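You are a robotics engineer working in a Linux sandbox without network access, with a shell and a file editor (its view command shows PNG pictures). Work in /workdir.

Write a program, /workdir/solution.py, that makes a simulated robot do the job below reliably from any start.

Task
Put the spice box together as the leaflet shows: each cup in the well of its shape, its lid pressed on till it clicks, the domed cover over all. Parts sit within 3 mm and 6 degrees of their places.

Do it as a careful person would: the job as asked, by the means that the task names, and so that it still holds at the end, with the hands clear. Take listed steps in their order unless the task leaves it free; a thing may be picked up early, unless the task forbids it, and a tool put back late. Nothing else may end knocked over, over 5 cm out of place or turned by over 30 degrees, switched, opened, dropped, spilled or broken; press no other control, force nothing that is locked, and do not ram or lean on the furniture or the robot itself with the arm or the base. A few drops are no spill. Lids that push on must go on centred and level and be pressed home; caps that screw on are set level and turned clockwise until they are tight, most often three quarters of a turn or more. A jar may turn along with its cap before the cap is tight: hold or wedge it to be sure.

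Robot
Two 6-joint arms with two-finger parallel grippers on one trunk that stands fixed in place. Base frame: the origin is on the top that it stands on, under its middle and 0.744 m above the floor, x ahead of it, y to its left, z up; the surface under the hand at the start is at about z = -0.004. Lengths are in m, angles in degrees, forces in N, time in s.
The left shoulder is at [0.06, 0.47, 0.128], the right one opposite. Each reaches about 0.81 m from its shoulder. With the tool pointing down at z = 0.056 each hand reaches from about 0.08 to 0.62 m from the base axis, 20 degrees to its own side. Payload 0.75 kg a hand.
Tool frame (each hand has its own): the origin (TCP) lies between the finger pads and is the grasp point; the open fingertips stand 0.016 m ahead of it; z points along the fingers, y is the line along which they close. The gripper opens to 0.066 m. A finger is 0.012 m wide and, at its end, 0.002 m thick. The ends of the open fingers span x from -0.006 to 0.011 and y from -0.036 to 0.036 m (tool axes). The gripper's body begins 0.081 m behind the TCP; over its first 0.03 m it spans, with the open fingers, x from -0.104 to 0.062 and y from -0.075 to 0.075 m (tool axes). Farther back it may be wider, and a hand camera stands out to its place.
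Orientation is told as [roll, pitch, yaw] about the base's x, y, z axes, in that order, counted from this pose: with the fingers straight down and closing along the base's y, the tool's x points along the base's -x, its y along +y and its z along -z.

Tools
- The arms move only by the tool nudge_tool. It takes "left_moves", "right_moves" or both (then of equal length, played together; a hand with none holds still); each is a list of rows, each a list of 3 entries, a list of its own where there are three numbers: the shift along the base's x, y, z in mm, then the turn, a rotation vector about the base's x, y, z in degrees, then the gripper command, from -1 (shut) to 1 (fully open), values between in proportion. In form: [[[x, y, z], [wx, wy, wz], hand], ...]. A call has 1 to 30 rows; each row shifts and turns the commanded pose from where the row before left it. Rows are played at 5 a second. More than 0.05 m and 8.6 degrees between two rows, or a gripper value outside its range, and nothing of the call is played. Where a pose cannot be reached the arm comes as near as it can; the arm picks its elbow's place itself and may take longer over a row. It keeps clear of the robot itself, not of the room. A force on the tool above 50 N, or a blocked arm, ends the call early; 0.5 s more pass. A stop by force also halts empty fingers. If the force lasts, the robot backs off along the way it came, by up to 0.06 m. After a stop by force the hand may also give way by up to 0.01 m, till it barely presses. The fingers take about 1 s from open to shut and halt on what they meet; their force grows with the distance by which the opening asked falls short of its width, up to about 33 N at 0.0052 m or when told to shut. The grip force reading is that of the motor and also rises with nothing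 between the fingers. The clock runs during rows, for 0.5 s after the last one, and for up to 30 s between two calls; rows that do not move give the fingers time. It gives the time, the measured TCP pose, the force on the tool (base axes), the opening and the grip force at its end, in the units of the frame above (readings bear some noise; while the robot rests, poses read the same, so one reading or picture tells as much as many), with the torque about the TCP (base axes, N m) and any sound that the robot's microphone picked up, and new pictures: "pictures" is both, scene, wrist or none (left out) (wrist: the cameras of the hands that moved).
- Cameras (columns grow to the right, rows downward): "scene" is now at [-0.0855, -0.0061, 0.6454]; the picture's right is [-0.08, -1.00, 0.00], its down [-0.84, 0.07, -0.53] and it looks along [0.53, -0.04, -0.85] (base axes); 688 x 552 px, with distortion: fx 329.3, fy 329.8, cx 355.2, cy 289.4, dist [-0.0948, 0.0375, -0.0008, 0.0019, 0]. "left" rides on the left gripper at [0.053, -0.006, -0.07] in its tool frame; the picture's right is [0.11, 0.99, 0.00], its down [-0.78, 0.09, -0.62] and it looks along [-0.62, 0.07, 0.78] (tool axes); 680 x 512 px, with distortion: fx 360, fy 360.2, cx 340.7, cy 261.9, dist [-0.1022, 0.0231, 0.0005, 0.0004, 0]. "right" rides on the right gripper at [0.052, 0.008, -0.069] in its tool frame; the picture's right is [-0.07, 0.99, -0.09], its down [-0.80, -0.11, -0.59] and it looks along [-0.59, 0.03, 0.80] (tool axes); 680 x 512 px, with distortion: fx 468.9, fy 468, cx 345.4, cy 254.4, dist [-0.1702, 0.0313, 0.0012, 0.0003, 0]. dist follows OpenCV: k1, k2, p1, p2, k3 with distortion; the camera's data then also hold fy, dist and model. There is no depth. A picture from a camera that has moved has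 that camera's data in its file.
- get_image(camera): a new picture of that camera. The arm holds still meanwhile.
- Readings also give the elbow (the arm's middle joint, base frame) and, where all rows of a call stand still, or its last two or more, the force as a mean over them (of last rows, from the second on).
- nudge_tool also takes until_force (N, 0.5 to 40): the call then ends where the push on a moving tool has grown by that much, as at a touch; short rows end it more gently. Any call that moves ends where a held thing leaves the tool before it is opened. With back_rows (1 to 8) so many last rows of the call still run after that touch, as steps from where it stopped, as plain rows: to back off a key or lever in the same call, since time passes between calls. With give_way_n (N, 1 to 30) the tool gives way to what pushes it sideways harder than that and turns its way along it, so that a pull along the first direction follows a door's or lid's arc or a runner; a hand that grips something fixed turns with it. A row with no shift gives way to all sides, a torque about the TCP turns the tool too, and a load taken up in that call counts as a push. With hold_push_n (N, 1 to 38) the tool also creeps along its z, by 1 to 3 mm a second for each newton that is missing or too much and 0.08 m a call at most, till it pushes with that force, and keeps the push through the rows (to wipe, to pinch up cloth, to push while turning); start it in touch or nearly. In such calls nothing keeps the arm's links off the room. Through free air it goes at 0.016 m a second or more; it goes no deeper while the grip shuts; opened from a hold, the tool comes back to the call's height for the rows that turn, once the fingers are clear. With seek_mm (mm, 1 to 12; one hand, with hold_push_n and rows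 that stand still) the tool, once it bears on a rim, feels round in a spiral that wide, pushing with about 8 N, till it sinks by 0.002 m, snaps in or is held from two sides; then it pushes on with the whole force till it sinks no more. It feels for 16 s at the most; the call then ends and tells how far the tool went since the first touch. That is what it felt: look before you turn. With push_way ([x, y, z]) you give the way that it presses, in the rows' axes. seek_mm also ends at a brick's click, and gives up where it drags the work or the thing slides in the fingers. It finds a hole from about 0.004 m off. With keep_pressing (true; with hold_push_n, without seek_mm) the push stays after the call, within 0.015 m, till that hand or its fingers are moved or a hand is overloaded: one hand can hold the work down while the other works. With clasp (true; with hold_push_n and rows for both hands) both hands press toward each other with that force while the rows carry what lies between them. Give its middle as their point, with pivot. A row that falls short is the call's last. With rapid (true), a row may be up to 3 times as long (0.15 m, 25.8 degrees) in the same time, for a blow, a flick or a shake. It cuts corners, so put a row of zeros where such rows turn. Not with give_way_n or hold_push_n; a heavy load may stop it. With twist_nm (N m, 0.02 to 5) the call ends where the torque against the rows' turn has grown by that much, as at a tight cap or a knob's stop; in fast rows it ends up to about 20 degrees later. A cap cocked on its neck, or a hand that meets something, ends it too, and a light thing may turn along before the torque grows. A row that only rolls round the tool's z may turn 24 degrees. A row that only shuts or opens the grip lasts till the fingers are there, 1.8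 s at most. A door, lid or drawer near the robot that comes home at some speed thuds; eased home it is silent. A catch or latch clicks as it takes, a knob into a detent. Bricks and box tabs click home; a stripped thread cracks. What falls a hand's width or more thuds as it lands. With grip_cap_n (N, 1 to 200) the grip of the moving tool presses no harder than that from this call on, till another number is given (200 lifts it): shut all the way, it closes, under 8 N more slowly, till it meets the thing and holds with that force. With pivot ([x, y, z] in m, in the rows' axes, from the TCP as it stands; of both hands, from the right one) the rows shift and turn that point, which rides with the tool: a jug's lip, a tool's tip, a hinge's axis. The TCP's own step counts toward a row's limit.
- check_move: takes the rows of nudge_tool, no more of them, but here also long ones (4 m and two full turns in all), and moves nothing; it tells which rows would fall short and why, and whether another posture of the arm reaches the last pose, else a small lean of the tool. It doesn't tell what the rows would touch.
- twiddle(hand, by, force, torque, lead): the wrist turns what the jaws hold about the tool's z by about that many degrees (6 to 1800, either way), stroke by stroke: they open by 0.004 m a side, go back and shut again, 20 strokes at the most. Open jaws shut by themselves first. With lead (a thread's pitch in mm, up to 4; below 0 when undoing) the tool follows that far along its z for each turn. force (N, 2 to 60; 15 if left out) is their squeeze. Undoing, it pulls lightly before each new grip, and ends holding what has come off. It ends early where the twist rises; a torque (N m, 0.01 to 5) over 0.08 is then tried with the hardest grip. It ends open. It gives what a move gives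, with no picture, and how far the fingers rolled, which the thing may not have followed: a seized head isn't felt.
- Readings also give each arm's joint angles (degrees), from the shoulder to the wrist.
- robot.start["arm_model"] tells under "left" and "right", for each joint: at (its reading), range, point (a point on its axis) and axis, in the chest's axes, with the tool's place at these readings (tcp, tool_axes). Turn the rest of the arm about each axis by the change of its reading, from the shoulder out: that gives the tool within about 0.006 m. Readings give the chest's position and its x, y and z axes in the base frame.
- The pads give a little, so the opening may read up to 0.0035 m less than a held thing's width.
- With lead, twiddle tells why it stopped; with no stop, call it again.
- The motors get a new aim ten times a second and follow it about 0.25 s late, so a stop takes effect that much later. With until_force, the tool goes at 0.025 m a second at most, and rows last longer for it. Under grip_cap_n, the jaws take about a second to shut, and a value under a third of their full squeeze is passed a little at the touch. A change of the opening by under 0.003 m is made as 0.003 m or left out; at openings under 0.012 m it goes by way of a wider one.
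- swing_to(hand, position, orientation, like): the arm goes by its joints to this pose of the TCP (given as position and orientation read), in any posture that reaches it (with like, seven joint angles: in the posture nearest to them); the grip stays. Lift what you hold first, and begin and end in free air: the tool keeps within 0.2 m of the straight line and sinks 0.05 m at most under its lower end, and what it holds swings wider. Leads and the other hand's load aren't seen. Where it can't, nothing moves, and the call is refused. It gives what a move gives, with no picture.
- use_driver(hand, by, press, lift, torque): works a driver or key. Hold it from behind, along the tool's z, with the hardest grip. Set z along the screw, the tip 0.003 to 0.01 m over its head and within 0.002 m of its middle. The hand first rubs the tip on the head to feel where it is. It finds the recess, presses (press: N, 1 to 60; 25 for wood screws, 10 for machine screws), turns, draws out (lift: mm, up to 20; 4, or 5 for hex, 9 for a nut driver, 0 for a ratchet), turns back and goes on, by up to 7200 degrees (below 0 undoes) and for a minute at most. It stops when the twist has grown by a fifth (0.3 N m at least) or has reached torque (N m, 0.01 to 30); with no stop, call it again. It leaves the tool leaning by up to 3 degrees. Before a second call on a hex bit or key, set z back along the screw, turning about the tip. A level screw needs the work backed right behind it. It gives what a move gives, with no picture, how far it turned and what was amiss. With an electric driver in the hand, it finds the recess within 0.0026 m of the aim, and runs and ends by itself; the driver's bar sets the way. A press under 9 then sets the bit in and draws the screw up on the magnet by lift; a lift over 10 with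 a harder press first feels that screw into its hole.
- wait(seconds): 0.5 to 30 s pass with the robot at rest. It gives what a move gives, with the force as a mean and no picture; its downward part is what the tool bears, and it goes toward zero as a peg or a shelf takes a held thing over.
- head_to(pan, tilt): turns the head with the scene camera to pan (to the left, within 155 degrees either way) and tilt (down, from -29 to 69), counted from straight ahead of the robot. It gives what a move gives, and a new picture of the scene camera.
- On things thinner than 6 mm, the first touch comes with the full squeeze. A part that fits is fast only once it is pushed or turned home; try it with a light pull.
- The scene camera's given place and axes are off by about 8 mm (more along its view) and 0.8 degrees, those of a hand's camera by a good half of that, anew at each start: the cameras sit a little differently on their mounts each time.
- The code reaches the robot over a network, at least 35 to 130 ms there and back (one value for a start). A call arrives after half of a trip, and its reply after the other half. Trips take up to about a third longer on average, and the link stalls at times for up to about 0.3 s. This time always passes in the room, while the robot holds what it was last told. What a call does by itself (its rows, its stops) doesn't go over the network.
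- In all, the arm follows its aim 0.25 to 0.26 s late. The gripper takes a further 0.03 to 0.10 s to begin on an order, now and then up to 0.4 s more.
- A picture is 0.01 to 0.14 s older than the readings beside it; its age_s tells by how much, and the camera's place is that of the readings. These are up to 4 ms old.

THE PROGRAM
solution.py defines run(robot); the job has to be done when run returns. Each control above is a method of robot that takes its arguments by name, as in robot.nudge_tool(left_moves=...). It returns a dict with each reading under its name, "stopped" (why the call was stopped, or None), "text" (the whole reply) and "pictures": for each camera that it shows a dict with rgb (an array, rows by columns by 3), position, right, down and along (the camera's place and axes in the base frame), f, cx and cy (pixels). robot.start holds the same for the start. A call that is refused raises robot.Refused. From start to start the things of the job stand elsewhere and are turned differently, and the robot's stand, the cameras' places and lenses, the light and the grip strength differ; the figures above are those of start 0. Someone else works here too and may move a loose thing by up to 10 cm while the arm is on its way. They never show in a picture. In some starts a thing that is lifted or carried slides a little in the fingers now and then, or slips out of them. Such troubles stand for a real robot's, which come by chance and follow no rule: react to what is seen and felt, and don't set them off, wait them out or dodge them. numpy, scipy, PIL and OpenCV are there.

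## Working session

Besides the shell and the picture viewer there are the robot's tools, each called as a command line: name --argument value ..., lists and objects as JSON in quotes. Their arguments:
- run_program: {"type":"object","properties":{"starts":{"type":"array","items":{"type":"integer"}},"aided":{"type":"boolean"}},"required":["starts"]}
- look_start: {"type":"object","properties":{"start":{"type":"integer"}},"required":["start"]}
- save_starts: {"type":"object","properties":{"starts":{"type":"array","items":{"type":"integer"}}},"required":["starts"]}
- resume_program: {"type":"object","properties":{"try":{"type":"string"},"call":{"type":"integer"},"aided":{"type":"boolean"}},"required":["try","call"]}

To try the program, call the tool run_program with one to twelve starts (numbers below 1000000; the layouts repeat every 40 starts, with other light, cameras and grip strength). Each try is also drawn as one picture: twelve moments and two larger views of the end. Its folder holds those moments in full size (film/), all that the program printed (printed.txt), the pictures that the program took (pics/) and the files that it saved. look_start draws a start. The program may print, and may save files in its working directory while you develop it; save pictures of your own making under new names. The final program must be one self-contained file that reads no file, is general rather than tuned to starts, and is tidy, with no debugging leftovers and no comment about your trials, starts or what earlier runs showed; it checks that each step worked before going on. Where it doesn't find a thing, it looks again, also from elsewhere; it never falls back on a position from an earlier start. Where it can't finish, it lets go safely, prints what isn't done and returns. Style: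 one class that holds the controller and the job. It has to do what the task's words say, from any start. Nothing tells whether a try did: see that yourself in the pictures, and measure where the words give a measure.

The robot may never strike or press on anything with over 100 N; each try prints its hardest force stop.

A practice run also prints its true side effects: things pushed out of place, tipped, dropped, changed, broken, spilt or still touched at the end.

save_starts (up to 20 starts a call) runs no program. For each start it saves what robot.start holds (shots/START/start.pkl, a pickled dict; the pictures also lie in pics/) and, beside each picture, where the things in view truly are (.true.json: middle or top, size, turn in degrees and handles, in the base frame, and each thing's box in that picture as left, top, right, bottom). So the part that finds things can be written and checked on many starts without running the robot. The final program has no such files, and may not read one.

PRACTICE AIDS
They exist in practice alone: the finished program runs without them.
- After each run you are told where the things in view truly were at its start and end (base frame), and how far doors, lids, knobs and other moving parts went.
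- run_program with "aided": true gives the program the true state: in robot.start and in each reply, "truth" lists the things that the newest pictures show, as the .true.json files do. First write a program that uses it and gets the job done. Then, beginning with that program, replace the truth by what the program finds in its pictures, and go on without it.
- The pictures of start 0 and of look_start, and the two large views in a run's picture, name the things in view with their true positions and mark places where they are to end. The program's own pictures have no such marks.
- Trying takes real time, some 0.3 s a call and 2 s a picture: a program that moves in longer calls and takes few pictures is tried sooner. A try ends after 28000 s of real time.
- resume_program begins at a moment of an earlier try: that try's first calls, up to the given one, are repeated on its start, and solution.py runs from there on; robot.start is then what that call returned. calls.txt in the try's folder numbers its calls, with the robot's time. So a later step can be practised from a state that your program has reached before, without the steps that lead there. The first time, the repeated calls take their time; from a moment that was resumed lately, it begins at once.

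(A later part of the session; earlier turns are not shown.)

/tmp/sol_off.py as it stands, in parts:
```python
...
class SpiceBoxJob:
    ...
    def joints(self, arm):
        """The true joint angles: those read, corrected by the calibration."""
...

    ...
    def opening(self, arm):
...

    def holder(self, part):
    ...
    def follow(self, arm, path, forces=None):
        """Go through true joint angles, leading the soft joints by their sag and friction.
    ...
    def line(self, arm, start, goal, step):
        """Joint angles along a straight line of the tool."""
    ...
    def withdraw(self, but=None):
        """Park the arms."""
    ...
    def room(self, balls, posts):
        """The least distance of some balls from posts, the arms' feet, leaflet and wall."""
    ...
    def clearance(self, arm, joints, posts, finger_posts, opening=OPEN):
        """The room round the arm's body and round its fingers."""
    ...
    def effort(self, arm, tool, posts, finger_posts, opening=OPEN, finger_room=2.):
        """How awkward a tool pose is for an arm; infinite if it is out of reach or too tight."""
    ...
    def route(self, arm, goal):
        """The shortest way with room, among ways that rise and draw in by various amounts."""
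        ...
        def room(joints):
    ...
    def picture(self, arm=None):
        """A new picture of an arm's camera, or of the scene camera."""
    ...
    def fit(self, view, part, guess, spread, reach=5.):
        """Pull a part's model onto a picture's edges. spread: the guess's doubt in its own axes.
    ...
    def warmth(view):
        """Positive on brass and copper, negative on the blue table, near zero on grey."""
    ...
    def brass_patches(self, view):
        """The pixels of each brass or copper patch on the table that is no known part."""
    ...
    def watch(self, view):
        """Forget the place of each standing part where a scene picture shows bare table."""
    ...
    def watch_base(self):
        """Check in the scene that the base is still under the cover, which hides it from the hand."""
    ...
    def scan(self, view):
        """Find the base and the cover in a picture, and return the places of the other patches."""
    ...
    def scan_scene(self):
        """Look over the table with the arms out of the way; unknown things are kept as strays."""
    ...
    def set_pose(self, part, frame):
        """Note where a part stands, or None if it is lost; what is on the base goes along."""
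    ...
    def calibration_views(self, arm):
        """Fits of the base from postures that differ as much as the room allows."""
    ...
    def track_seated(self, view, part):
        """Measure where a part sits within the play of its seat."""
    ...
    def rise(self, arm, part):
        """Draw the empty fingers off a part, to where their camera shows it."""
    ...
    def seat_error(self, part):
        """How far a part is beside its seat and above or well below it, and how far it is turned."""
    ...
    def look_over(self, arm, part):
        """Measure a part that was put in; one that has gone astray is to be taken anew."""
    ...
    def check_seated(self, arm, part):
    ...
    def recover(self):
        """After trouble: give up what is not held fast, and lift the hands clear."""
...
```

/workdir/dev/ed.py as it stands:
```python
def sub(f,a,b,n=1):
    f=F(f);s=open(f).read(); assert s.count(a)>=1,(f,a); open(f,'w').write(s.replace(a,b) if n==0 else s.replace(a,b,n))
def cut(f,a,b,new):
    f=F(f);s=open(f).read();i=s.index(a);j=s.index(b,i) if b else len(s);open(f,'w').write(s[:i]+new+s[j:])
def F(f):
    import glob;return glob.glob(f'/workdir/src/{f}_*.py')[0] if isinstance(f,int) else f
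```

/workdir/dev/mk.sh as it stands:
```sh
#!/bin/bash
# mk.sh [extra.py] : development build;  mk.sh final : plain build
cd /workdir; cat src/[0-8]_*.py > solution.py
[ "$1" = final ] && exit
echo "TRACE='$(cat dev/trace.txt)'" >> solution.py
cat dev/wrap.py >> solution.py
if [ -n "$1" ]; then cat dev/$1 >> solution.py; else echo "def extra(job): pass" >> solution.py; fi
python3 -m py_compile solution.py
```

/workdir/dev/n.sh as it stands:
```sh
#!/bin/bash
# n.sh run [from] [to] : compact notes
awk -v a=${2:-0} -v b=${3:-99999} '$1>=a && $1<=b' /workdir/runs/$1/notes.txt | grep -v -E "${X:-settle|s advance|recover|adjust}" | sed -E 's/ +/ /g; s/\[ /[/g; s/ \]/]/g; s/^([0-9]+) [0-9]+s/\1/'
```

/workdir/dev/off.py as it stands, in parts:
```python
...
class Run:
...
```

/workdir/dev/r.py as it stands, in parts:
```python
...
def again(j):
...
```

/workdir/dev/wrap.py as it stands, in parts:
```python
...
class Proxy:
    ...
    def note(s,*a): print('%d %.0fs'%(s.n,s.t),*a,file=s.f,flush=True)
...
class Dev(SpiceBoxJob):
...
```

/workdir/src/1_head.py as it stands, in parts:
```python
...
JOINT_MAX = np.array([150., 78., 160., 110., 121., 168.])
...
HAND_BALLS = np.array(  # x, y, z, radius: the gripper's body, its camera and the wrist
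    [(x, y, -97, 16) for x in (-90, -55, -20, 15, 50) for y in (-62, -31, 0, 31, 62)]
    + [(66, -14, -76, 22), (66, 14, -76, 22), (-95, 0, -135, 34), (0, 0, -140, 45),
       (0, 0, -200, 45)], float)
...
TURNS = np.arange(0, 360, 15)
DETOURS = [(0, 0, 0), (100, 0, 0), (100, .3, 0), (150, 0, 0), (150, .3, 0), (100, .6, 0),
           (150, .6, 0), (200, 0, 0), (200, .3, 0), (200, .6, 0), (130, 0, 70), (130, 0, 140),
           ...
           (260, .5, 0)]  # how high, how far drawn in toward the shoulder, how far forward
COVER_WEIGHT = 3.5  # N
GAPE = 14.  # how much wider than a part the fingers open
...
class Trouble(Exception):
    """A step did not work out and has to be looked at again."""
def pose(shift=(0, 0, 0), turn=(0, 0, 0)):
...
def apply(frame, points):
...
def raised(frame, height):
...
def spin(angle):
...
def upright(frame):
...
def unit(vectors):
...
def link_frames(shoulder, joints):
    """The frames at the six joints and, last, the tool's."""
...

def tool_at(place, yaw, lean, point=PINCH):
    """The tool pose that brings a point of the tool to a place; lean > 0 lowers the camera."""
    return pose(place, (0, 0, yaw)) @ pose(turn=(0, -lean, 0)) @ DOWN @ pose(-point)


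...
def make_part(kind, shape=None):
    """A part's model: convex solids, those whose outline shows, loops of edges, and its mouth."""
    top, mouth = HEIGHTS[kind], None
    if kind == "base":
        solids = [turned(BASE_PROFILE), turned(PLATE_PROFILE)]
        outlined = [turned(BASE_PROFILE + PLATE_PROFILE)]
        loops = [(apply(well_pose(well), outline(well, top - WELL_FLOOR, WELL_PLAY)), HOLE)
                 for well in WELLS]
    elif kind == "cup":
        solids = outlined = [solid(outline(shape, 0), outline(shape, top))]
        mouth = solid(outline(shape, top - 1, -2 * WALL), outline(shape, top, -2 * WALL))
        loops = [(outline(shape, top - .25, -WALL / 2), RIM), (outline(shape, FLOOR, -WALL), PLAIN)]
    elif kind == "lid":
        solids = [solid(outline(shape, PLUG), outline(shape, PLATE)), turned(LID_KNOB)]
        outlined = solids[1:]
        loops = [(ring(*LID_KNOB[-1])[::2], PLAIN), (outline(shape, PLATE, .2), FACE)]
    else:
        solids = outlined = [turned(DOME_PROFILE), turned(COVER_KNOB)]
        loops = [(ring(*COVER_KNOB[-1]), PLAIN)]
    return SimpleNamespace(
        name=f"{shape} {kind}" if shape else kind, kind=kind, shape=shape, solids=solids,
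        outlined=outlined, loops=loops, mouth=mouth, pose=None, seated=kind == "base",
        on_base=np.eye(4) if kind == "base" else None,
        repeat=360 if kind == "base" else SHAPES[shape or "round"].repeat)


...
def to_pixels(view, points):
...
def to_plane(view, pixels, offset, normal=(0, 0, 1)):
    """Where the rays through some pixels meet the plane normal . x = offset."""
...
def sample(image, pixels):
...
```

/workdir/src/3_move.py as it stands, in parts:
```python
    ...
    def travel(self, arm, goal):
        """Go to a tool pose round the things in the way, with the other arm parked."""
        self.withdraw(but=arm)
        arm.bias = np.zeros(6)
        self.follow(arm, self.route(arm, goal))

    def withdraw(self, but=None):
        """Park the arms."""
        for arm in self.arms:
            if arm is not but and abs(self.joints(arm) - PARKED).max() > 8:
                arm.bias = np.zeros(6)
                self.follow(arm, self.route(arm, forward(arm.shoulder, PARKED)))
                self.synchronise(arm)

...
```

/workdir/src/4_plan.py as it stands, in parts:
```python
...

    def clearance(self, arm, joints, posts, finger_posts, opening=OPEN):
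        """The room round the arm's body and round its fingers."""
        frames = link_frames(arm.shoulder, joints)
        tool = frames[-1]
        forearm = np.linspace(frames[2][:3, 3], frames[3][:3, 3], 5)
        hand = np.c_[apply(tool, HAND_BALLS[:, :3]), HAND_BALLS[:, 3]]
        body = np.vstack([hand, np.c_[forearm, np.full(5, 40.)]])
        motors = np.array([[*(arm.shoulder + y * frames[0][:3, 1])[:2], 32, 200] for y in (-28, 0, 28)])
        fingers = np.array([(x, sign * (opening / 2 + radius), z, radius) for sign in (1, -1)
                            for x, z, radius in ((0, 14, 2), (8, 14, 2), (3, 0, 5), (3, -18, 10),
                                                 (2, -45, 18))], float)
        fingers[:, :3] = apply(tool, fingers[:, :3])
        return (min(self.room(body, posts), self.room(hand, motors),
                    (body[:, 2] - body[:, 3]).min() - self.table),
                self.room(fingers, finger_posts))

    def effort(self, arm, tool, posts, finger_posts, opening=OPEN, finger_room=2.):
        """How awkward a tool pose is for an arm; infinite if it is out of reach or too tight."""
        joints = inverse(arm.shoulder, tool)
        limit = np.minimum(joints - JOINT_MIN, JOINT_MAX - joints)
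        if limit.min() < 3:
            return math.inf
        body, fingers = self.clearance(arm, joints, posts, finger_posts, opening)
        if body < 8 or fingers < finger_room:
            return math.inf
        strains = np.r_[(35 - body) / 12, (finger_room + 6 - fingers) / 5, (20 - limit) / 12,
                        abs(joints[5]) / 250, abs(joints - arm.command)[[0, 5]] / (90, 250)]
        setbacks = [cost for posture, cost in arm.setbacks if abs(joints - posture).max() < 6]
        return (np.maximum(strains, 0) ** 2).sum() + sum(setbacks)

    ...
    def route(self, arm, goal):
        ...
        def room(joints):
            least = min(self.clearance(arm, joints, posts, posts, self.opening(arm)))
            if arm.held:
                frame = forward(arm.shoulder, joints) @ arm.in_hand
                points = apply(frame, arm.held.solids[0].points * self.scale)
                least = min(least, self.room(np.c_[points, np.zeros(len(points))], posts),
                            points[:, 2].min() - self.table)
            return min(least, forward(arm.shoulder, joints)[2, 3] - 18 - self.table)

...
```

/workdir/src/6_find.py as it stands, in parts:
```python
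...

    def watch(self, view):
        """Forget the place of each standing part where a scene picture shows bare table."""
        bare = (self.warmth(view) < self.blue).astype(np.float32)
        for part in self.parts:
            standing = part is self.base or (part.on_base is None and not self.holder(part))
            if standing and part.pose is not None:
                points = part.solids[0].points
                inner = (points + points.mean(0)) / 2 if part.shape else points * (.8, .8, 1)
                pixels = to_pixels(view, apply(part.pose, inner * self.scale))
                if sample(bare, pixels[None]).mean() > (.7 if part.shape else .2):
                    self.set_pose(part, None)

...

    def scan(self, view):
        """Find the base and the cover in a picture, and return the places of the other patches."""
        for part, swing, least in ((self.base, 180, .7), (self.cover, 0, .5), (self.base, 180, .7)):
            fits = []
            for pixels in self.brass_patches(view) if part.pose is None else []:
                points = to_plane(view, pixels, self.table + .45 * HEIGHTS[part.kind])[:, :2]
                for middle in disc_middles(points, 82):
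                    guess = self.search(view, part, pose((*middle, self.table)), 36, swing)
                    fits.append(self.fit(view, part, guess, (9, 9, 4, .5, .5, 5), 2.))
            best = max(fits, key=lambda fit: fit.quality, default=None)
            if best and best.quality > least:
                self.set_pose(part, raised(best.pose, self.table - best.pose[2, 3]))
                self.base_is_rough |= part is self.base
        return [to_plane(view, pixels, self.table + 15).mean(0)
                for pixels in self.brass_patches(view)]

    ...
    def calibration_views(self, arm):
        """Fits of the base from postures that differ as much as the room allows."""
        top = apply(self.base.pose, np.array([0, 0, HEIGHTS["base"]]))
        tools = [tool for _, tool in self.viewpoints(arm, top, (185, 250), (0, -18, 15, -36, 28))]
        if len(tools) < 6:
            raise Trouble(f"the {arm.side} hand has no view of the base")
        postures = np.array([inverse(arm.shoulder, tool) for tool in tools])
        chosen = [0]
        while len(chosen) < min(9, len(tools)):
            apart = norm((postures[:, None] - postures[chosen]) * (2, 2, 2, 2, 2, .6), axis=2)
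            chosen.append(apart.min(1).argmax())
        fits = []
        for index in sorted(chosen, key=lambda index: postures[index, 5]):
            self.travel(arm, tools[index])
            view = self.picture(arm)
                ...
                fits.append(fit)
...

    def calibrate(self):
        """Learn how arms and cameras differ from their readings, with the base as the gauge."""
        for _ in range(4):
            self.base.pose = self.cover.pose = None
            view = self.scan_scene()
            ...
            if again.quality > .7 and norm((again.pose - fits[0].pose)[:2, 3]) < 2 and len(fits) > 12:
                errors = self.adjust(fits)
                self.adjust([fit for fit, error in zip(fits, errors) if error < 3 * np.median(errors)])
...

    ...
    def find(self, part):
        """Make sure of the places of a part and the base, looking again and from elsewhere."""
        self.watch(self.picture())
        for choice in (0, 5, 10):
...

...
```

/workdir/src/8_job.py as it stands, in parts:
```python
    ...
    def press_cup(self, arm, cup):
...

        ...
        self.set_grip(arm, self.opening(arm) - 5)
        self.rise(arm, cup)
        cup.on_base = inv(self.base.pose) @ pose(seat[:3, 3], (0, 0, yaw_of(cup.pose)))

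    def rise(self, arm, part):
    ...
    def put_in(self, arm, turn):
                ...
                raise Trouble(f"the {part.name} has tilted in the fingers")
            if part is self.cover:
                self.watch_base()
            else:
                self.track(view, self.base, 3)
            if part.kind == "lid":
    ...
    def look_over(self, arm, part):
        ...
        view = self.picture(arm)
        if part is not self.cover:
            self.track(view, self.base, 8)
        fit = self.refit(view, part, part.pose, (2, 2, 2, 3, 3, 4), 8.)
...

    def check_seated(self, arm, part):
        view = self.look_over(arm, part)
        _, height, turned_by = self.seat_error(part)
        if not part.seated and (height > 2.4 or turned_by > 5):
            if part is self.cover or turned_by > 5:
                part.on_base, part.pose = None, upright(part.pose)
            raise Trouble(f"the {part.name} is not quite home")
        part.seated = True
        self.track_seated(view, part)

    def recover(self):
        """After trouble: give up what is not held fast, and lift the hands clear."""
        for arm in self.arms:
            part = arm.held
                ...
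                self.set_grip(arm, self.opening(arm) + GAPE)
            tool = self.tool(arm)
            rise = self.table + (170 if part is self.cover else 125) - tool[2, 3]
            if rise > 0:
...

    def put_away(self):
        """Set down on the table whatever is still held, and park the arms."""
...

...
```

```bash
cd /workdir/dev; python3 sum.py 021
```

```text
== 021_start17 523 767s real 769 Fmax 42 checks 0 short 0 circles 5 relays 1
  seat [0.5 1.1 0.3] [0.4 0.3 0.5] [0.7 -0.6 1.8] [0.3 -0.8 0.7] [0.3 0.5 0.5] [0.1 0.7 0.5] [0.2 0.3 0.4] [0.6 -0.3 0.3] [0.2 1.1 0.5]
  snap ['24', '29', '24', '24'] minq {'held': 0.72, 'track base': 0.79}
     165 266s held 3 q0.95/107 [0.5 1.3 0.6] [4.6 -3. 0.] pinch [5.3 -0.2 8.7] w37.4
== 021_start40 530 751s real 710 Fmax 47 checks 0 short 0 circles 2 relays 0
  seat [0.6 0.4 0.6] [0.6 2. 6.] [0.1 -0.5 1.1] [0.8 0.9 1.6] [0.4 -1.4 0.9] [0.1 -0. 0.7] [0.8 -0.4 0.2] [0.4 0.3 0.6] [0.2 -0.2 0.6] [1.1 0.4 0.3]
  snap ['10', '10', '6.0', '10'] minq {'held': 0.77, 'track base': 0.74}
   195 305s !! advance the round cup is not quite home
   206 313s !! advance the round cup is not where it was
== 021_start41 551 803s real 766 Fmax 40 checks 0 short 0 circles 4 relays 0
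  seat [0.7 0.5 0.8] [0.1 0.8 1.7] [0.5 0.8 2.2] [0.7 0.4 0.3] [0.3 0.2 0.6] [0.4 0.6 1.9] [0.4 0.6 0.5] [0.2 0.2 1.2] [0.5 0.4 0.2]
  snap ['29', '29', '17', '24'] minq {'held': 0.86, 'track base': 0.77}
== 021_start42 564 833s real 799 Fmax 44 checks 0 short 0 circles 6 relays 2
  seat [0.4 0.3 0.8] [0.2 0.1 0.5] [0.4 0.1 0.2] [0.7 1.6 3.9] [0.1 0.7 0.3] [0.2 -0.1 0.6] [0.1 -0.2 0.5] [1.4 -0.8 0.7] [0.8 -0.1 0.6]
  snap ['10', '17', '24', '17'] minq {'held': 0.78, 'track base': 0.77}
     543 804s held 3 q0.83/98 [1.2 0.6 -3.3] [0.4 -0.6 0.] pinch [3.7 0.2 12.3] w21.8
== 021_start43 538 757s real 737 Fmax 41 checks 0 short 0 circles 1 relays 2
  seat [0.7 -0.3 0.9] [0.6 -0.1 0.3] [0.6 -0.4 1.8] [0.7 -0.6 0.4] [0.1 -0. 0.5] [0.1 -0.1 0.3] [0.3 0.1 0.7] [0.8 -0.9 1.8] [0.5 0.9 0.7]
  snap ['29', '24', '17', '24'] minq {'held': 0.78, 'track base': 0.81}
== 021_start44 484 706s real 714 Fmax 43 checks 0 short 0 circles 2 relays 0
  seat [0.5 0.7 1.2] [0.2 0.5 0.2] [0.7 0.5 0.8] [0.6 0.4 2.] [0.4 0. 1.] [0.5 0.2 0.3] [0.2 -0.1 0.9] [0.7 -1.3 2.] [0.8 -0.7 1.]
  snap ['24', '6.0', '24', '17'] minq {'held': 0.79, 'track base': 0.84}
     267 400s held 3 q0.86/119 [0.1 -0.3 -5.1] [-0.4 0.1 -0.] pinch [2.9 0.2 13.7] w36.3
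     393 580s held 3 q0.93/106 [0.2 -0.2 -5.2] [-0.3 -1.6 -0.9] pinch [5.6 0. 14.9] w11.9
     428 628s held 3 q0.96/92 [-0.2 1.4 -0.1] [-0.1 0. 5.2] pinch [3.5 0.2 8.9] w11.6
== 021_start45 550 769s real 759 Fmax 42 checks 0 short 0 circles 0 relays 2
  seat [0.4 0.5 1.] [0.3 0.4 0.3] [0.4 0.4 1.6] [0.3 -0.3 0.8] [0.2 -0.2 0.5] [0.3 0.1 0.1] [0.5 0.2 1.5] [0.6 0.7 0.7] [0.6 0.1 0.1]
  snap ['24', '24', '24', '17'] minq {'held': 0.79, 'track base': 0.75}
== 021_start46 490 746s real 714 Fmax 40 checks 1 short 0 circles 4 relays 0
  seat [1. 0.6 1.8] [0.1 0.7 3.7] [1.2 0.2 2.4] [1.3 -0.6 0.6] [0. -0.3 0.8] [2.3 -1. 2.] [0.3 0.2 1.2] [0.8 -1.5 1.5] [0.2 0. 0.4]
  snap ['10', '10', '6.0', '10'] minq {'held': 0.67, 'track base': 0.64}
     220 356s held 3 q0.97/136 [3.6 0.8 0.1] [2.2 -9.2 1.3] pinch [4.3 -0.3 9.5] w30.0
== 021_start47 497 695s real 695 Fmax 43 checks 0 short 0 circles 2 relays 0
  seat [0.5 0.4 0.3] [0.5 0.5 1.3] [0.5 -0.5 0.8] [0.1 -0.1 0.5] [0.7 0.4 0.3] [0.9 0.4 0.1] [0.2 0.1 2.6] [0.7 -1.3 1.4] [1.5 -1. 0.9]
  snap ['37', '33', '29', '29'] minq {'held': 0.77, 'track base': 0.77}
     151 234s held 3 q0.92/144 [0.5 -0.1 -4.8] [-0.1 -0.1 -0.] pinch [1.7 0.2 12.] w38.0
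== 021_start48 497 715s real 664 Fmax 40 checks 0 short 0 circles 2 relays 0
  seat [0.8 -1. 0.7] [0.1 0.4 0.7] [0.4 -0.2 3.7] [0.7 -0.9 0.7] [0.3 -0.1 1.4] [0.4 -0.3 0.5] [0.5 -0.2 0.7] [1. -1.2 1.6] [1.4 -1.1 0.7]
  snap ['10', '10', '10', '10'] minq {'held': 0.81, 'track base': 0.79}
== 021_start49 494 724s real 729 Fmax 42 checks 0 short 0 circles 8 relays 0
  seat [0.8 -0.5 0.8] [0.4 -0.1 0.6] [1.1 0.4 0.8] [0.2 0.3 0.5] [0.4 -0.3 0.8] [0.3 0.2 0.3] [0.2 -0.2 1.5] [0.8 0.1 1.4] [1.5 -0.5 0.1]
  snap ['29', '29', '33', '24'] minq {'held': 0.76, 'track base': 0.8}
== 021_start50 581 833s real 823 Fmax 47 checks 0 short 0 circles 0 relays 0
  seat [0.7 0.5 0.4] [0.2 0.3 0.7] [0.6 0.4 0.5] [0.6 0.3 0.7] [0.2 0.3 1.] [0.4 -0.7 1.1] [0.1 -0.3 1.9] [0.8 0.3 0.5] [1.3 -0.2 0.8]
  snap ['33', '29', '24', '33'] minq {'held': 0.79, 'track base': 0.77}
   250 399s !! advance stopped in row 5 (left hand): the held thing left the tool; the commanded pose is now the measured o
```

```bash
cd /workdir/dev; ./n.sh 021_start40 165 250 | cut -c1-130 | grep -v "press 1[02468] \|press 2"; python3 calls.py 021_start40 165 250 'round sp' | grep get_image | cut -c1-100; python3 show.py 021_start40 195 204 206
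```

```text
167 PLAN round cup left e2.8 lean-12 final [120.4 16.1] [119.8 16.9] 1.1s
168 press_cup left round cup
169 track base q0.89/253 [0.3 -0.1 -0.1] [0. 0. -0.2] z-0.1
169 seat look_over q0.88 [0.9 6. 0.7]
176 press 8 [0.2 -1.8 10.5] F [1.1 -8.5 4.5]
185 press 30 [1.6 -1.7 4.2] F [2.4 -1.2 18.9]
186 press 34 [1.6 -1.6 4.1] F [1.9 5.3 29.5]
187 press 38 [1.5 -1.4 4.] F [1. 10.6 32.]
188 press 42 [1.6 -1.4 3.9] F [1.6 9.6 34.7]
189 press 46 [1.6 -1.3 3.7] F [1.7 3.1 39.]
195 track base q0.90/268 [-0.5 0. 0.1] [0. -0. -0.1] z0.0
195 seat look_over q0.93 [0.6 2. 6.]
195 seat check_seated q0.93 [0.6 2. 6.]
195 !! advance the round cup is not quite home
201 PLAN round cup left e3.5 lean-12 final [119.1 17.] [119.7 16.9] 1.2s
204 track round cup q0.66/96 [2.1 -1.7 -0.2] [-0. 0. 0.] z6.8
206 track round cup q0.55/84 [-1.6 0.7 2.4] [0. 0.1 -0.] z9.2
206 !! advance the round cup is not where it was
213 look_around round cup
215 seat look_around q0.54 [1.4 10.5 0.]
219 PLAN round cup left e3.1 lean-12 final [121.1 17.1] [119.7 16.9] 1.2s
220 press_cup left round cup
221 track base q0.92/197 [-0.3 -0.1 0.3] [-0. -0. 0.2] z0.4
221 seat look_over q0.72 [1.3 4.2 5.2]
225 press 8 [2.6 -3.5 6.] F [2.2 -10.1 1.2]
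231 press 30 [0.8 -0.8 2.5] F [2.2 -1.3 26.9]
232 press 34 [0.8 -0.7 2.5] F [2.3 -6.2 31.1]
233 press 38 [0.8 -0.6 2.3] F [3.6 -10.1 34.6]
234 press 42 [0.4 -0.2 2.5] F [2.4 -6.3 37.7]
240 track base q0.86/204 [-0.1 0.4 0.2] [0. -0. -0.1] z0.5
240 seat look_over q0.95 [0.1 -0.5 1.1]
240 seat check_seated q0.95 [0.1 -0.5 1.1]
240 sits round cup q0.96/134 [-0. -0. -0.1] [-0.1 0.1 0.]
245 PLAN oval cup left e0.8 lean-0 final [295.7 221.3] [194.5 -30.7] 0.8s
248 track oval cup q0.84/141 [-0.5 -0.4 0.3] [0. -0.3 -0.1] z3.2
250 track oval cup q0.79/132 [0. 0.3 -0.2] [-0. -0.1 -0.1] z3.0
169 get_image {'round spice cup': (array([117.,  17.,  24.]), -15.0)}
195 get_image {'round spice cup': (array([118.,  16.,  19.]), -14.0)}
197 get_image {'round spice cup': (array([118.,  16.,  19.]), -14.0)}
204 get_image {'round spice cup': (array([118.,  16.,  19.]), -14.0)}
206 get_image {'round spice cup': (array([118.,  16.,  19.]), -14.0)}
208 get_image {'round spice cup': (array([118.,  16.,  19.]), -14.0)}
211 get_image {'round spice cup': (array([118.,  16.,  19.]), -14.0)}
212 get_image {'round spice cup': (array([118.,  16.,  19.]), -14.0)}
213 get_image {'round spice cup': (array([118.,  16.,  19.]), -14.0)}
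215 get_image {'round spice cup': (array([118.,  16.,  19.]), -14.0)}
221 get_image {'round spice cup': (array([118.,  16.,  19.]), -14.0)}
240 get_image {'round spice cup': (array([117.,  18.,  18.]), -14.0)}
241 get_image {'round spice cup': (array([117.,  18.,  18.]), -14.0)}
248 get_image {'round spice cup': (array([117.,  18.,  18.]), -14.0)}
250 get_image {'round spice cup': (array([117.,  18.,  18.]), -14.0)}
```

View /tmp/m.png

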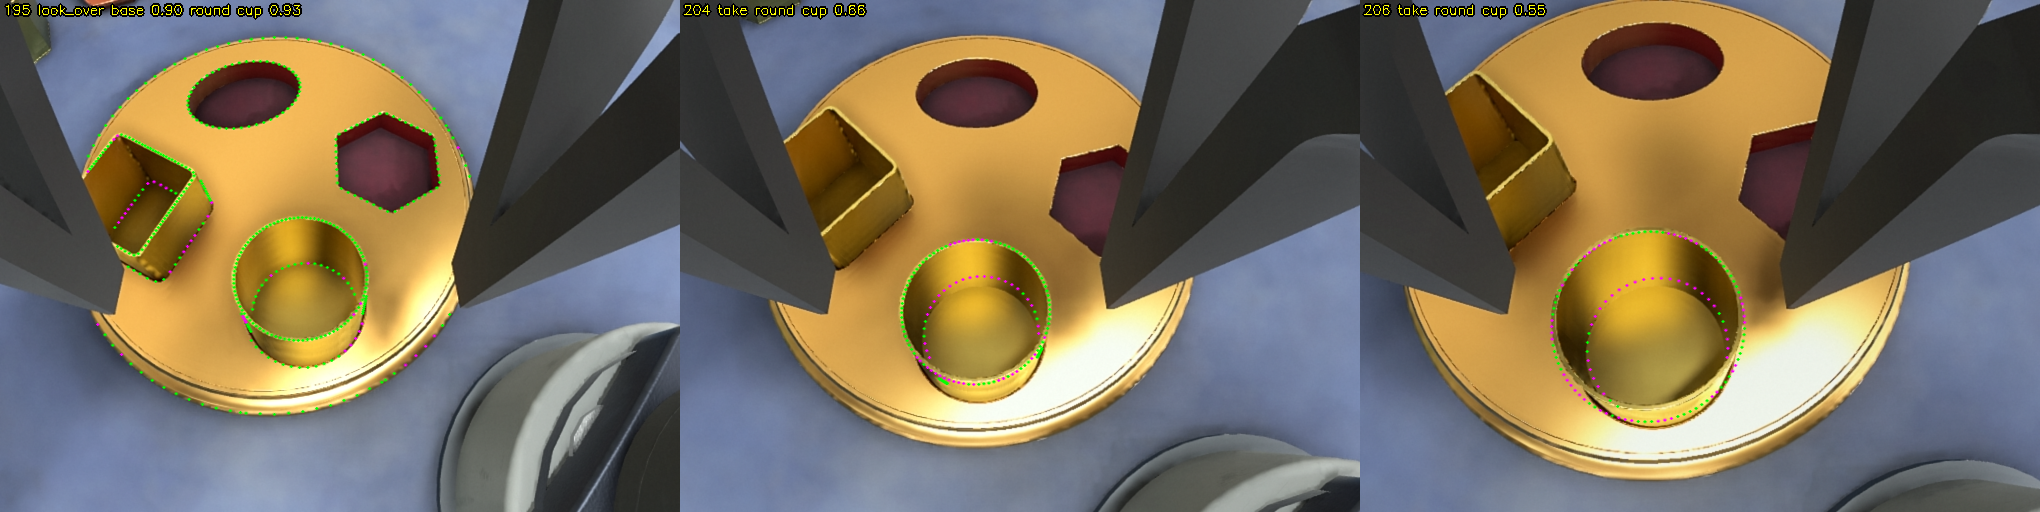

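```bash
cd /workdir/dev; cat > /tmp/e.py <<'E'
import sys;sys.path.insert(0,'/workdir/dev')
from ed import *
cut(1,'DETOURS = ','COVER_WEIGHT','''DETOURS = [  # how high a way leads, how far it is drawn in toward the shoulder, how far forward
    (100, 0, 0), (100, .3, 0), (150, 0, 0), (150, .3, 0), (100, .6, 0), (150, .6, 0), (200, 0, 0),
    (200, .3, 0), (200, .6, 0), (130, 0, 70), (130, 0, 140), (170, .2, 140), (170, .2, 210),
    (150, 1, 0), (200, 1, 0), (260, .5, 0), (0, 0, 0)]
''')
sub(1,'pose=None, seated=kind == "base",','pose=None, seated=kind == "base", presses=0,')
cut(8,'    def check_seated(','    def recover(','''    def check_seated(self, arm, part):
        """A cup that is not home is to be pressed twice more before it is taken out again."""
        view = self.look_over(arm, part)
        _, height, turned_by = self.seat_error(part)
        slack = 1. if part.presses == 1 else 1.4
        if not part.seated and (height > 1.8 * slack or turned_by > 3.2 * slack):
            if part.presses % 3 == 0:
                part.on_base, part.pose = None, upright(part.pose)
            raise Trouble(f"the {part.name} is not quite home")
        part.seated = True
        self.track_seated(view, part)

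''')
sub(8,'''        self.rise(arm, cup)
''','''        self.rise(arm, cup)
        cup.presses += 1
''')
cut(6,'        for _ in range(4):\n            self.base.pose = self.cover.pose = None','                errors = self.adjust','''        for least in (6, 5, 4, 3):
            self.base.pose = self.cover.pose = None
            view = self.scan_scene()
            if self.base.pose is None:
                continue
            before = self.fit(view, self.base, self.base.pose, (9, 9, 9, 1, 1, 5), 2.)
            left, right = (self.calibration_views(arm) for arm in self.arms)
            self.withdraw()
            after = self.fit(self.picture(), self.base, before.pose, (9, 9, 1, .2, .2, 5), 2.)
            unmoved = after.quality > .7 and norm((after.pose - before.pose)[:2, 3]) < 2
            if unmoved and min(len(left), len(right)) >= least:
                fits = [before, *left, *right]
''')
sub(6,'if len(tools) < 6:','if not tools:')
E
python3 /tmp/e.py; cat > x7.py <<'E'
def extra(job): pass
_cal=Dev.survey
def survey(j):
    _cal(j);x,y=j.base.pose[:2,3]
    j.mode='giveup' if x<180 else 'hide' if x<260 else 'cover';j.note('MODE',j.mode)
Dev.survey=survey;Dev.mode=None
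_put=Dev.put_in
def put(j,arm,turn):
    if j.mode=='giveup' and arm.held.name=='round cup': j.bring=1;raise Trouble('forced')
    if j.mode=='cover' and arm.held is j.cover and len(SH):
        j.set_pose(j.base,pose(SH.pop())@j.base.pose)
    return _put(j,arm,turn)
SH=[(60,0,0),(-60,0,0),(0,60,0),(0,-60,0)]
Dev.put_in=put
_bp=Dev.brass_patches
def bp(j,view):
    P=_bp(j,view)
    if j.mode=='hide' and not view.arm: P=[p for p in P if len(p)>900 or not 250<to_plane(view,p,0).mean(0)[0]<320]
    return P
Dev.brass_patches=bp
E
./mk.sh x7.py
```

```text
(no output)
```

run_program --starts '[80,89,55]' --aided true

```text
start 80: the program ran to its end; ended at 255 s after 182 calls; force stops 0; side effects: none; picture: runs/022_start80/film.png
truly, at the start (base frame, m): spice box base middle [0.155, -0.007, 0.003], turned 12.0 degrees; round spice cup middle [0.219, 0.346, 0.012], turned -72.0 degrees; square spice cup middle [0.09, 0.151, 0.012], turned 101.0 degrees; hexagonal spice cup middle [0.314, 0.013, 0.012], turned 30.0 degrees; oval spice cup middle [0.294, 0.22, 0.012], turned -147.0 degrees; domed cover middle [0.272, -0.248, 0.043], turned -70.0 degrees; round copper lid middle [0.17, 0.233, 0.005], turned 120.0 degrees; square copper lid middle [0.152, -0.274, 0.005], turned 27.0 degrees; hexagonal copper lid middle [0.305, -0.045, 0.005], turned 57.0 degrees; oval copper lid middle [0.051, -0.289, 0.005], turned 82.0 degrees; leaflet middle [0.508, 0.073, 0.126], turned -91.0 degrees
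truly, at the end (base frame, m): spice box base middle [0.155, -0.007, 0.003], turned 12.0 degrees; round spice cup middle [0.267, 0.326, 0.012], turned -58.0 degrees; square spice cup middle [0.179, 0.03, 0.017], turned 13.0 degrees; hexagonal spice cup middle [0.314, 0.013, 0.012], turned 30.0 degrees; oval spice cup middle [0.294, 0.22, 0.012], turned -147.0 degrees; domed cover middle [0.257, -0.327, 0.043], turned -70.0 degrees; round copper lid middle [0.17, 0.233, 0.005], turned 120.0 degrees; square copper lid middle [0.152, -0.274, 0.005], turned 27.0 degrees; hexagonal copper lid middle [0.305, -0.045, 0.005], turned 57.0 degrees; oval copper lid middle [0.051, -0.289, 0.005], turned 82.0 degrees
Trouble: forced
Trouble: forced
Trouble: forced
Trouble: forced
Trouble: forced
Trouble: forced
Trouble: forced
Trouble: forced
Not in place: round cup, oval cup, hexagonal cup, square lid, round lid, oval lid, hexagonal lid, cover

start 89: the program ran to its end; ended at 810 s after 550 calls; force stops 0; side effects: none; picture: runs/022_start89/film.png
truly, at the start (base frame, m): spice box base middle [0.216, 0.076, 0.002], turned -65.0 degrees; round spice cup middle [0.189, 0.21, 0.011], turned 110.0 degrees; square spice cup middle [0.241, 0.284, 0.011], turned 108.0 degrees; hexagonal spice cup middle [0.168, 0.355, 0.011], turned 102.0 degrees; oval spice cup middle [0.335, 0.283, 0.011], turned -84.0 degrees; domed cover middle [0.343, -0.283, 0.041], turned -162.0 degrees; round copper lid middle [0.283, -0.105, 0.003], turned -17.0 degrees; square copper lid middle [0.386, 0.052, 0.003], turned 20.0 degrees; hexagonal copper lid middle [0.217, -0.319, 0.003], turned 69.0 degrees; oval copper lid middle [0.362, 0.207, 0.003], turned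 106.0 degrees; leaflet middle [0.594, -0.072, 0.122], turned -83.0 degrees
truly, at the end (base frame, m): spice box base middle [0.216, 0.076, 0.001], turned -65.0 degrees; round spice cup middle [0.231, 0.118, 0.015], turned 105.0 degrees; square spice cup middle [0.258, 0.06, 0.015], turned 116.0 degrees; hexagonal spice cup middle [0.174, 0.091, 0.015], turned -125.0 degrees; oval spice cup middle [0.2, 0.034, 0.015], turned -20.0 degrees; domed cover middle [0.216, 0.075, 0.05], turned -92.0 degrees; round copper lid middle [0.231, 0.118, 0.038], turned 8.0 degrees; square copper lid middle [0.258, 0.06, 0.038], turned 27.0 degrees; oval copper lid middle [0.2, 0.034, 0.038], turned 160.0 degrees
The spice box is put together.

start 55: the program ran to its end; ended at 816 s after 550 calls; force stops 0; side effects: none; picture: runs/022_start55/film.png
truly, at the start (base frame, m): spice box base middle [0.316, -0.023, 0.007], turned 115.0 degrees; round spice cup middle [0.239, 0.118, 0.016], turned 155.0 degrees; square spice cup middle [0.441, -0.095, 0.016], turned 99.0 degrees; hexagonal spice cup middle [0.385, 0.189, 0.016], turned -13.0 degrees; oval spice cup middle [0.302, 0.154, 0.016], turned -175.0 degrees; domed cover middle [0.394, -0.296, 0.047], turned -82.0 degrees; round copper lid middle [0.14, 0.066, 0.009], turned -69.0 degrees; square copper lid middle [0.145, 0.183, 0.009], turned -84.0 degrees; hexagonal copper lid middle [0.147, -0.127, 0.009], turned 47.0 degrees; oval copper lid middle [0.287, -0.183, 0.009], turned -57.0 degrees; leaflet middle [0.608, 0.02, 0.142], turned -79.0 degrees
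truly, at the end (base frame, m): spice box base middle [0.316, -0.022, 0.007], turned 115.0 degrees; round spice cup middle [0.301, -0.065, 0.021], turned 166.0 degrees; square spice cup middle [0.274, -0.007, 0.021], turned 25.0 degrees; hexagonal spice cup middle [0.358, -0.038, 0.021], turned -4.0 degrees; oval spice cup middle [0.331, 0.02, 0.021], turned 161.0 degrees; domed cover middle [0.316, -0.023, 0.056], turned -71.0 degrees; round copper lid middle [0.301, -0.065, 0.044], turned -56.0 degrees; square copper lid middle [0.274, -0.007, 0.044], turned -65.0 degrees; hexagonal copper lid middle [0.358, -0.038, 0.044], turned 56.0 degrees; oval copper lid middle [0.331, 0.02, 0.044], turned -21.0 degrees
Trouble: the oval cup is not where it was
Trouble: the base is not where it was
Trouble: the base is not where it was
Trouble: the base is not where it was
Trouble: the base is not where it was
The spice box is put together.
```

```bash
cd /workdir/dev; grep -h -E "MODE|look_around|set_down|!!|real" ../runs/022_start*/notes.txt | sed -E 's/ +/ /g' | cut -c1-110; ./n.sh 022_start55 $(grep "PLAN cover" ../runs/022_start55/notes.txt | head -1 | cut -d' ' -f1) | cut -c1-100 | grep -v "held 3"
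```

```text
51 101s MODE cover
205 323s !! advance the oval cup is not where it was
476 672s !! advance the base is not where it was
490 702s !! advance the base is not where it was
504 732s !! advance the base is not where it was
518 761s !! advance the base is not where it was
550 816s real 805
51 98s MODE giveup
148 233s !! advance forced
152 235s !! advance forced
155 235s !! advance forced
158 235s !! advance forced
161 235s !! advance forced
164 235s !! advance forced
167 235s !! advance forced
170 235s !! advance forced
170 235s set_down left [265. 325. -4.1][ 0. 0. 15.]
182 255s real 215
51 106s MODE hide
399 586s look_around round lid
550 810s real 772
462 PLAN cover right e0.1 lean-0 final [400.4 -294.3] [318.4 -20.9] 0.9s
462 seat advance q0.74 [285.4 5.9 0.]
464 track base q0.82/572 [-0.2 0.4 -0.2] [-0. -0.2 -0.1] z0.1
467 track cover q0.82/138 [-2.4 -0.2 1.6] [-0.2 -0. 0.] z1.6
469 track cover q0.85/137 [-0.1 0.4 0.3] [-0. -0. -0.] z1.9
476 !! advance the base is not where it was
483 track base q0.83/667 [-2.3 0.3 0.1] [-0.2 -0. 0.1] z0.1
487 PLAN cover right e0.5 lean-0 final [225.1 -470.3] [318. -21.] 6.6s
490 !! advance the base is not where it was
497 track base q0.83/670 [-1.9 0.3 -0.1] [-0.2 -0.1 0.2] z-0.1
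501 PLAN cover right e0.5 lean-0 final [226.3 -470.2] [318.1 -21.] 6.1s
504 !! advance the base is not where it was
511 track base q0.83/673 [-2.3 0.3 -0.1] [-0.2 -0. 0.2] z-0.1
515 PLAN cover right e0.5 lean-0 final [226.1 -470.3] [318. -21.] 6.1s
518 !! advance the base is not where it was
525 track base q0.84/681 [-2.4 0.2 -0.2] [-0.2 -0. 0.2] z-0.2
529 PLAN cover right e0.5 lean-1 final [226. -470.8] [317.9 -21.] 6.3s
540 press 6.0 0 [-0.5 -1.5 1.3] F [-3.1 -6.4 2.1]
541 press 10 [0.4 -0.7 0.3] F [-1.8 -2.2 11.6]
543 seat put_in q0.78 [0.3 0.6 0.2]
548 seat look_over q0.79 [1.2 0.5 0.5]
548 seat check_seated q0.79 [1.2 0.5 0.5]
548 sits cover q0.77/137 [0. 0. 0.1] [-0.1 0. 0.]
550 real 805
```

```bash
cd /workdir/dev; cat > d6.py <<'E'
from off import *
for d in sorted(glob.glob('/workdir/runs/02[012]_start*')):
    R=Run(d.split('/')[-1]);j=R.job;M={'base':[],'cover':[],'small':[]};arm=[];pat=[0]
    for n in [k for k,v in R.V.items() if v[0]['arm'] is None]:
        v=R.view(n)
        if j.blue is None: continue
        w=j.warmth(v);bare=(w<j.blue).astype(np.float32)
        for p in j.parts:
            if p.pose is not None and (p is j.base or (p.on_base is None and not j.holder(p))):
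                P=p.solids[0].points;I=(P+P.mean(0))/2 if p.shape else P*(.8,.8,1)
                M['small' if p.shape else p.kind].append(sample(bare,to_pixels(v,apply(p.pose,I*j.scale))[None]).mean())
        if j.holder(j.cover): pat+=[len(p) for p in j.brass_patches(v)]
        a=w[480:540,335:345];arm.append(np.median(a))
    print(d[-11:],{k:np.sort(m)[-4:] for k,m in M.items()},'grey %.3f mast %.3f blue %.3f'%(j.grey,np.median(arm),j.blue),max(pat))
E
python3 d6.py | sed -E "s/array\(|, dtype=float32\)|'//g"
```

```text
020_start12 {base: [0., 0., 0., 0.], cover: [0.  , 0.  , 0.  , 0.07], small: [0., 0., 0., 0.]} grey 0.040 mast -0.035 blue -0.037 0
020_start13 {base: [0., 0., 0., 0.], cover: [0.  , 0.  , 0.  , 0.49], small: [0., 0., 0., 0.]} grey 0.024 mast -0.046 blue -0.041 0
020_start14 {base: [0., 0., 0., 0.], cover: [0., 0., 0., 0.], small: [0., 0., 0., 0.]} grey 0.062 mast -0.005 blue -0.028 0
020_start15 {base: [0.  , 0.  , 0.  , 0.01], cover: [0.  , 0.  , 0.  , 0.01], small: [0., 0., 0., 0.]} grey 0.063 mast -0.003 blue -0.020 0
020_start16 {base: [0. , 0. , 0. , 0.6], cover: [0., 0., 0., 0.], small: [0., 0., 0., 0.]} grey 0.002 mast -0.039 blue -0.057 47
020_start17 {base: [0.  , 0.  , 0.  , 0.24], cover: [0., 0., 0., 0.], small: [0., 0., 0., 0.]} grey 0.038 mast -0.016 blue -0.024 0
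020_start18 {base: [0., 0., 0., 0.], cover: [0., 0., 0., 0.], small: [0., 0., 0., 0.]} grey 0.018 mast -0.064 blue -0.053 0
020_start19 {base: [0., 0., 0., 0.], cover: [0., 0., 0., 0.], small: [0., 0., 0., 0.]} grey -0.007 mast -0.067 blue -0.069 0
/020_start3 {base: [0., 0., 0., 0.], cover: [0., 0., 0., 0.], small: [0., 0., 0., 0.]} grey 0.013 mast -0.041 blue -0.052 0
/020_start5 {base: [0., 0., 0., 0.], cover: [0., 0., 0., 0.], small: [0., 0., 0., 0.]} grey 0.001 mast -0.070 blue -0.093 17
/020_start6 {base: [0., 0., 0., 0.], cover: [0., 0., 0., 0.], small: [0., 0., 0., 0.]} grey 0.008 mast -0.053 blue -0.074 0
021_start17 {base: [0., 0., 0., 0.], cover: [0., 0., 0., 0.], small: [0., 0., 0., 0.]} grey 0.038 mast -0.016 blue -0.024 0
021_start40 {base: [0., 0., 0., 0.], cover: [0.  , 0.  , 0.  , 0.07], small: [0., 0., 0., 0.]} grey 0.021 mast -0.035 blue -0.051 0
021_start41 {base: [0., 0., 0., 0.], cover: [0., 0., 0., 0.], small: [0.  , 0.13, 0.58, 1.  ]} grey 0.013 mast -0.054 blue -0.048 102
021_start42 {base: [0., 0., 0., 0.], cover: [0.  , 0.  , 0.  , 0.03], small: [0., 0., 0., 0.]} grey 0.013 mast -0.060 blue -0.068 0
021_start43 {base: [0., 0., 0., 0.], cover: [0., 0., 0., 0.], small: [0., 0., 0., 0.]} grey -0.009 mast -0.070 blue -0.072 0
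021_start44 {base: [0., 0., 0., 0.], cover: [0., 0., 0., 0.], small: [0., 0., 0., 0.]} grey 0.038 mast -0.023 blue -0.025 0
021_start45 {base: [0., 0., 0., 0.], cover: [0., 0., 0., 0.], small: [0.  , 0.  , 0.  , 0.14]} grey -0.026 mast -0.090 blue -0.093 0
021_start46 {base: [0.  , 0.  , 0.  , 0.04], cover: [0., 0., 0., 0.], small: [0., 0., 0., 0.]} grey 0.023 mast -0.042 blue -0.041 0
021_start47 {base: [0., 0., 0., 0.], cover: [0., 0., 0., 0.], small: [0., 0., 0., 0.]} grey -0.005 mast -0.035 blue -0.064 0
021_start48 {base: [0., 0., 0., 0.], cover: [0., 0., 0., 0.], small: [0., 0., 0., 0.]} grey 0.018 mast -0.050 blue -0.076 0
021_start49 {base: [0.  , 0.  , 0.01, 0.02], cover: [0.  , 0.  , 0.  , 0.04], small: [0., 0., 0., 0.]} grey -0.049 mast -0.119 blue -0.120 0
021_start50 {base: [0., 0., 0., 0.], cover: [0., 0., 0., 0.], small: [0., 0., 0., 0.]} grey -0.015 mast -0.092 blue -0.092 0
022_start55 {base: [0.  , 0.18, 0.29, 0.37], cover: [0.  , 0.  , 0.  , 0.03], small: [0., 0., 0., 0.]} grey 0.004 mast -0.048 blue -0.053 3246
022_start80 {base: [0., 0., 0., 0.], cover: [0.  , 0.  , 0.  , 0.54], small: [0., 0., 0., 0.]} grey 0.007 mast -0.052 blue -0.072 0
022_start89 {base: [0., 0., 0., 0.], cover: [0.  , 0.  , 0.  , 0.01], small: [0., 0., 0., 0.]} grey 0.016 mast -0.064 blue -0.068 0
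```

```bash
cd /workdir/dev; cat > /tmp/e.py <<'E'
import sys;sys.path.insert(0,'/workdir/dev')
from ed import *
cut(4,'    def clearance(','    def effort(','''    def clearance(self, arm, joints, posts, opening):
        """The room round the arm's body and round its fingers."""
        forearm, hand, fingers = arm_balls(arm.shoulder, joints, opening)
        body, across = np.vstack([forearm, hand]), spin(joints[0])[:3, 1]
        motors = np.array([[*(arm.shoulder + y * across)[:2], 32, 200] for y in (-28, 0, 28)])
        over_table = (body[:, 2] - body[:, 3]).min() - self.table
        return (min(self.room(body, posts), self.room(hand, motors), over_table),
                self.room(fingers, posts))

''')
sub(4,'def effort(self, arm, tool, posts, finger_posts, opening','def effort(self, arm, tool, posts, opening')
sub(4,'posts, finger_posts, opening)','posts, opening)')
sub(4,'posts, posts,','posts,',0);sub(7,'posts, posts,','posts,',0)
sub(1,'''def tool_at(''','''def arm_balls(shoulder, joints, opening):
    """The forearm, the hand and the fingers as balls: x, y, z, radius."""
    frames = link_frames(shoulder, joints)
    forearm = np.linspace([*frames[2][:3, 3], 40], [*frames[3][:3, 3], 40], 5)
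    fingers = np.array([(x, sign * (opening / 2 + radius), z, radius)
                        for x, z, radius in FINGER_BALLS for sign in (1, -1)])
    return forearm, *(np.c_[apply(frames[-1], balls[:, :3]), balls[:, 3]]
                      for balls in (HAND_BALLS, fingers))


def tool_at(''')
sub(1,'MAST = ','FINGER_BALLS = [(0, 14, 2), (8, 14, 2), (3, 0, 5), (3, -18, 10), (2, -45, 18)]  # x, z, radius\nMAST = ')
cut(6,'    def watch(','    def scan(self','''    def watch(self, view, parts):
        """Forget the places of those standing parts where a scene picture shows bare table."""
        blue, eye = (self.warmth(view) < self.blue).astype(np.float32), view.pose[:3, 3]
        balls = np.vstack([piece for arm in self.arms for piece in
                           arm_balls(arm.shoulder, self.joints(arm), self.opening(arm))])
        for part in parts:
            standing = part is self.base or (part.on_base is None and not self.holder(part))
            if standing and part.pose is not None:
                points = part.solids[0].points
                inner = (points + points.mean(0)) / 2 if part.shape else points * (.8, .8, 1)
                inner = apply(part.pose, inner * self.scale)
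                passing = norm(np.cross(unit(inner - eye)[:, None], balls[:, :3] - eye), axis=2)
                in_sight = (passing > balls[:, 3] + 15).all(1)
                bare = sample(blue, to_pixels(view, inner)[None]) * in_sight
                if bare.mean() > (.7 if part.shape else .17):
                    self.set_pose(part, None)

    def check_scene(self):
        """Make sure that neither the base nor the cover has been moved meanwhile."""
        known = [part for part in (self.base, self.cover) if part.pose is not None]
        view = self.picture()
        self.watch(view, known)
        if self.holder(self.cover) and any(len(patch) > 400 for patch in self.brass_patches(view)):
            self.set_pose(self.base, None)  # it shows beside the cover that hides its old place
        for part in known:
            if part.pose is None:
                raise Trouble(f"the {part.name} is not where it was")

''')
sub(6,'''        self.withdraw()
        view = self.picture()
        self.watch(view)
''','''        if self.cover.pose is None:
            self.lift_hands()
        self.withdraw()
        view = self.picture()
        self.watch(view, self.parts)
''')
sub(6,'self.watch(self.picture())','self.watch(self.picture(), self.parts)')
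sub(8,'''            if part is self.cover:
                self.watch_base()
            else:
''','''            if part is not self.cover:
''')
sub(3,'''        self.follow(arm, self.route(arm, goal))
''','''        self.follow(arm, self.route(arm, goal))
        self.check_scene()
''')
cut(8,'            tool = self.tool(arm)\n            rise =','    def put_away','        self.lift_hands()\n\n')
sub(3,'''    def withdraw(''','''    def lift_hands(self):
        """Raise both hands over all that stands on the table, and away from the arms' feet."""
        for arm in self.arms:
            tool = self.tool(arm)
            rise = self.table + (170 if arm.held is self.cover else 140) - tool[2, 3]
            outward = (tool[:3, 3] - arm.shoulder) * (1, 1, 0)
            goal = pose(unit(outward) * 25 * (norm(outward) < 200)) @ raised(tool, rise)
            if rise > 5:
                self.follow(arm, np.minimum(self.line(arm, tool, goal, 12.), JOINT_MAX))

    def withdraw(''')
E
python3 /tmp/e.py; ./mk.sh final; awk 'length>100{print FILENAME":"FNR": "length}' ../src/*.py; which flake8 pyflakes pycodestyle; python3 -c "import pyflakes" 
```

```text
../src/1_head.py:43: 103
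../src/1_head.py:144: 101
../src/3_move.py:44: 102
../src/3_move.py:111: 102
../src/4_plan.py:54: 103
../src/4_plan.py:58: 103
../src/4_plan.py:115: 101
../src/5_see.py:68: 101
../src/5_see.py:102: 103
../src/5_see.py:104: 101
../src/5_see.py:142: 103
../src/5_see.py:204: 101
../src/6_find.py:29: 104
../src/6_find.py:54: 104
../src/6_find.py:62: 103
../src/6_find.py:63: 102
../src/6_find.py:167: 103
../src/7_choose.py:36: 104
../src/7_choose.py:51: 104
../src/7_choose.py:58: 105
../src/8_job.py:47: 101
../src/8_job.py:143: 101which: no flake8 in (/usr/local/sbin:/usr/local/bin:/usr/sbin:/usr/bin:/sbin:/bin)
which: no pyflakes in (/usr/local/sbin:/usr/local/bin:/usr/sbin:/usr/bin:/sbin:/bin)
which: no pycodestyle in (/usr/local/sbin:/usr/local/bin:/usr/sbin:/usr/bin:/sbin:/bin)
Traceback (most recent call last):
  File "<string>", line 1, in <module>
    import pyflakes
ModuleNotFoundError: No module named 'pyflakes'
```

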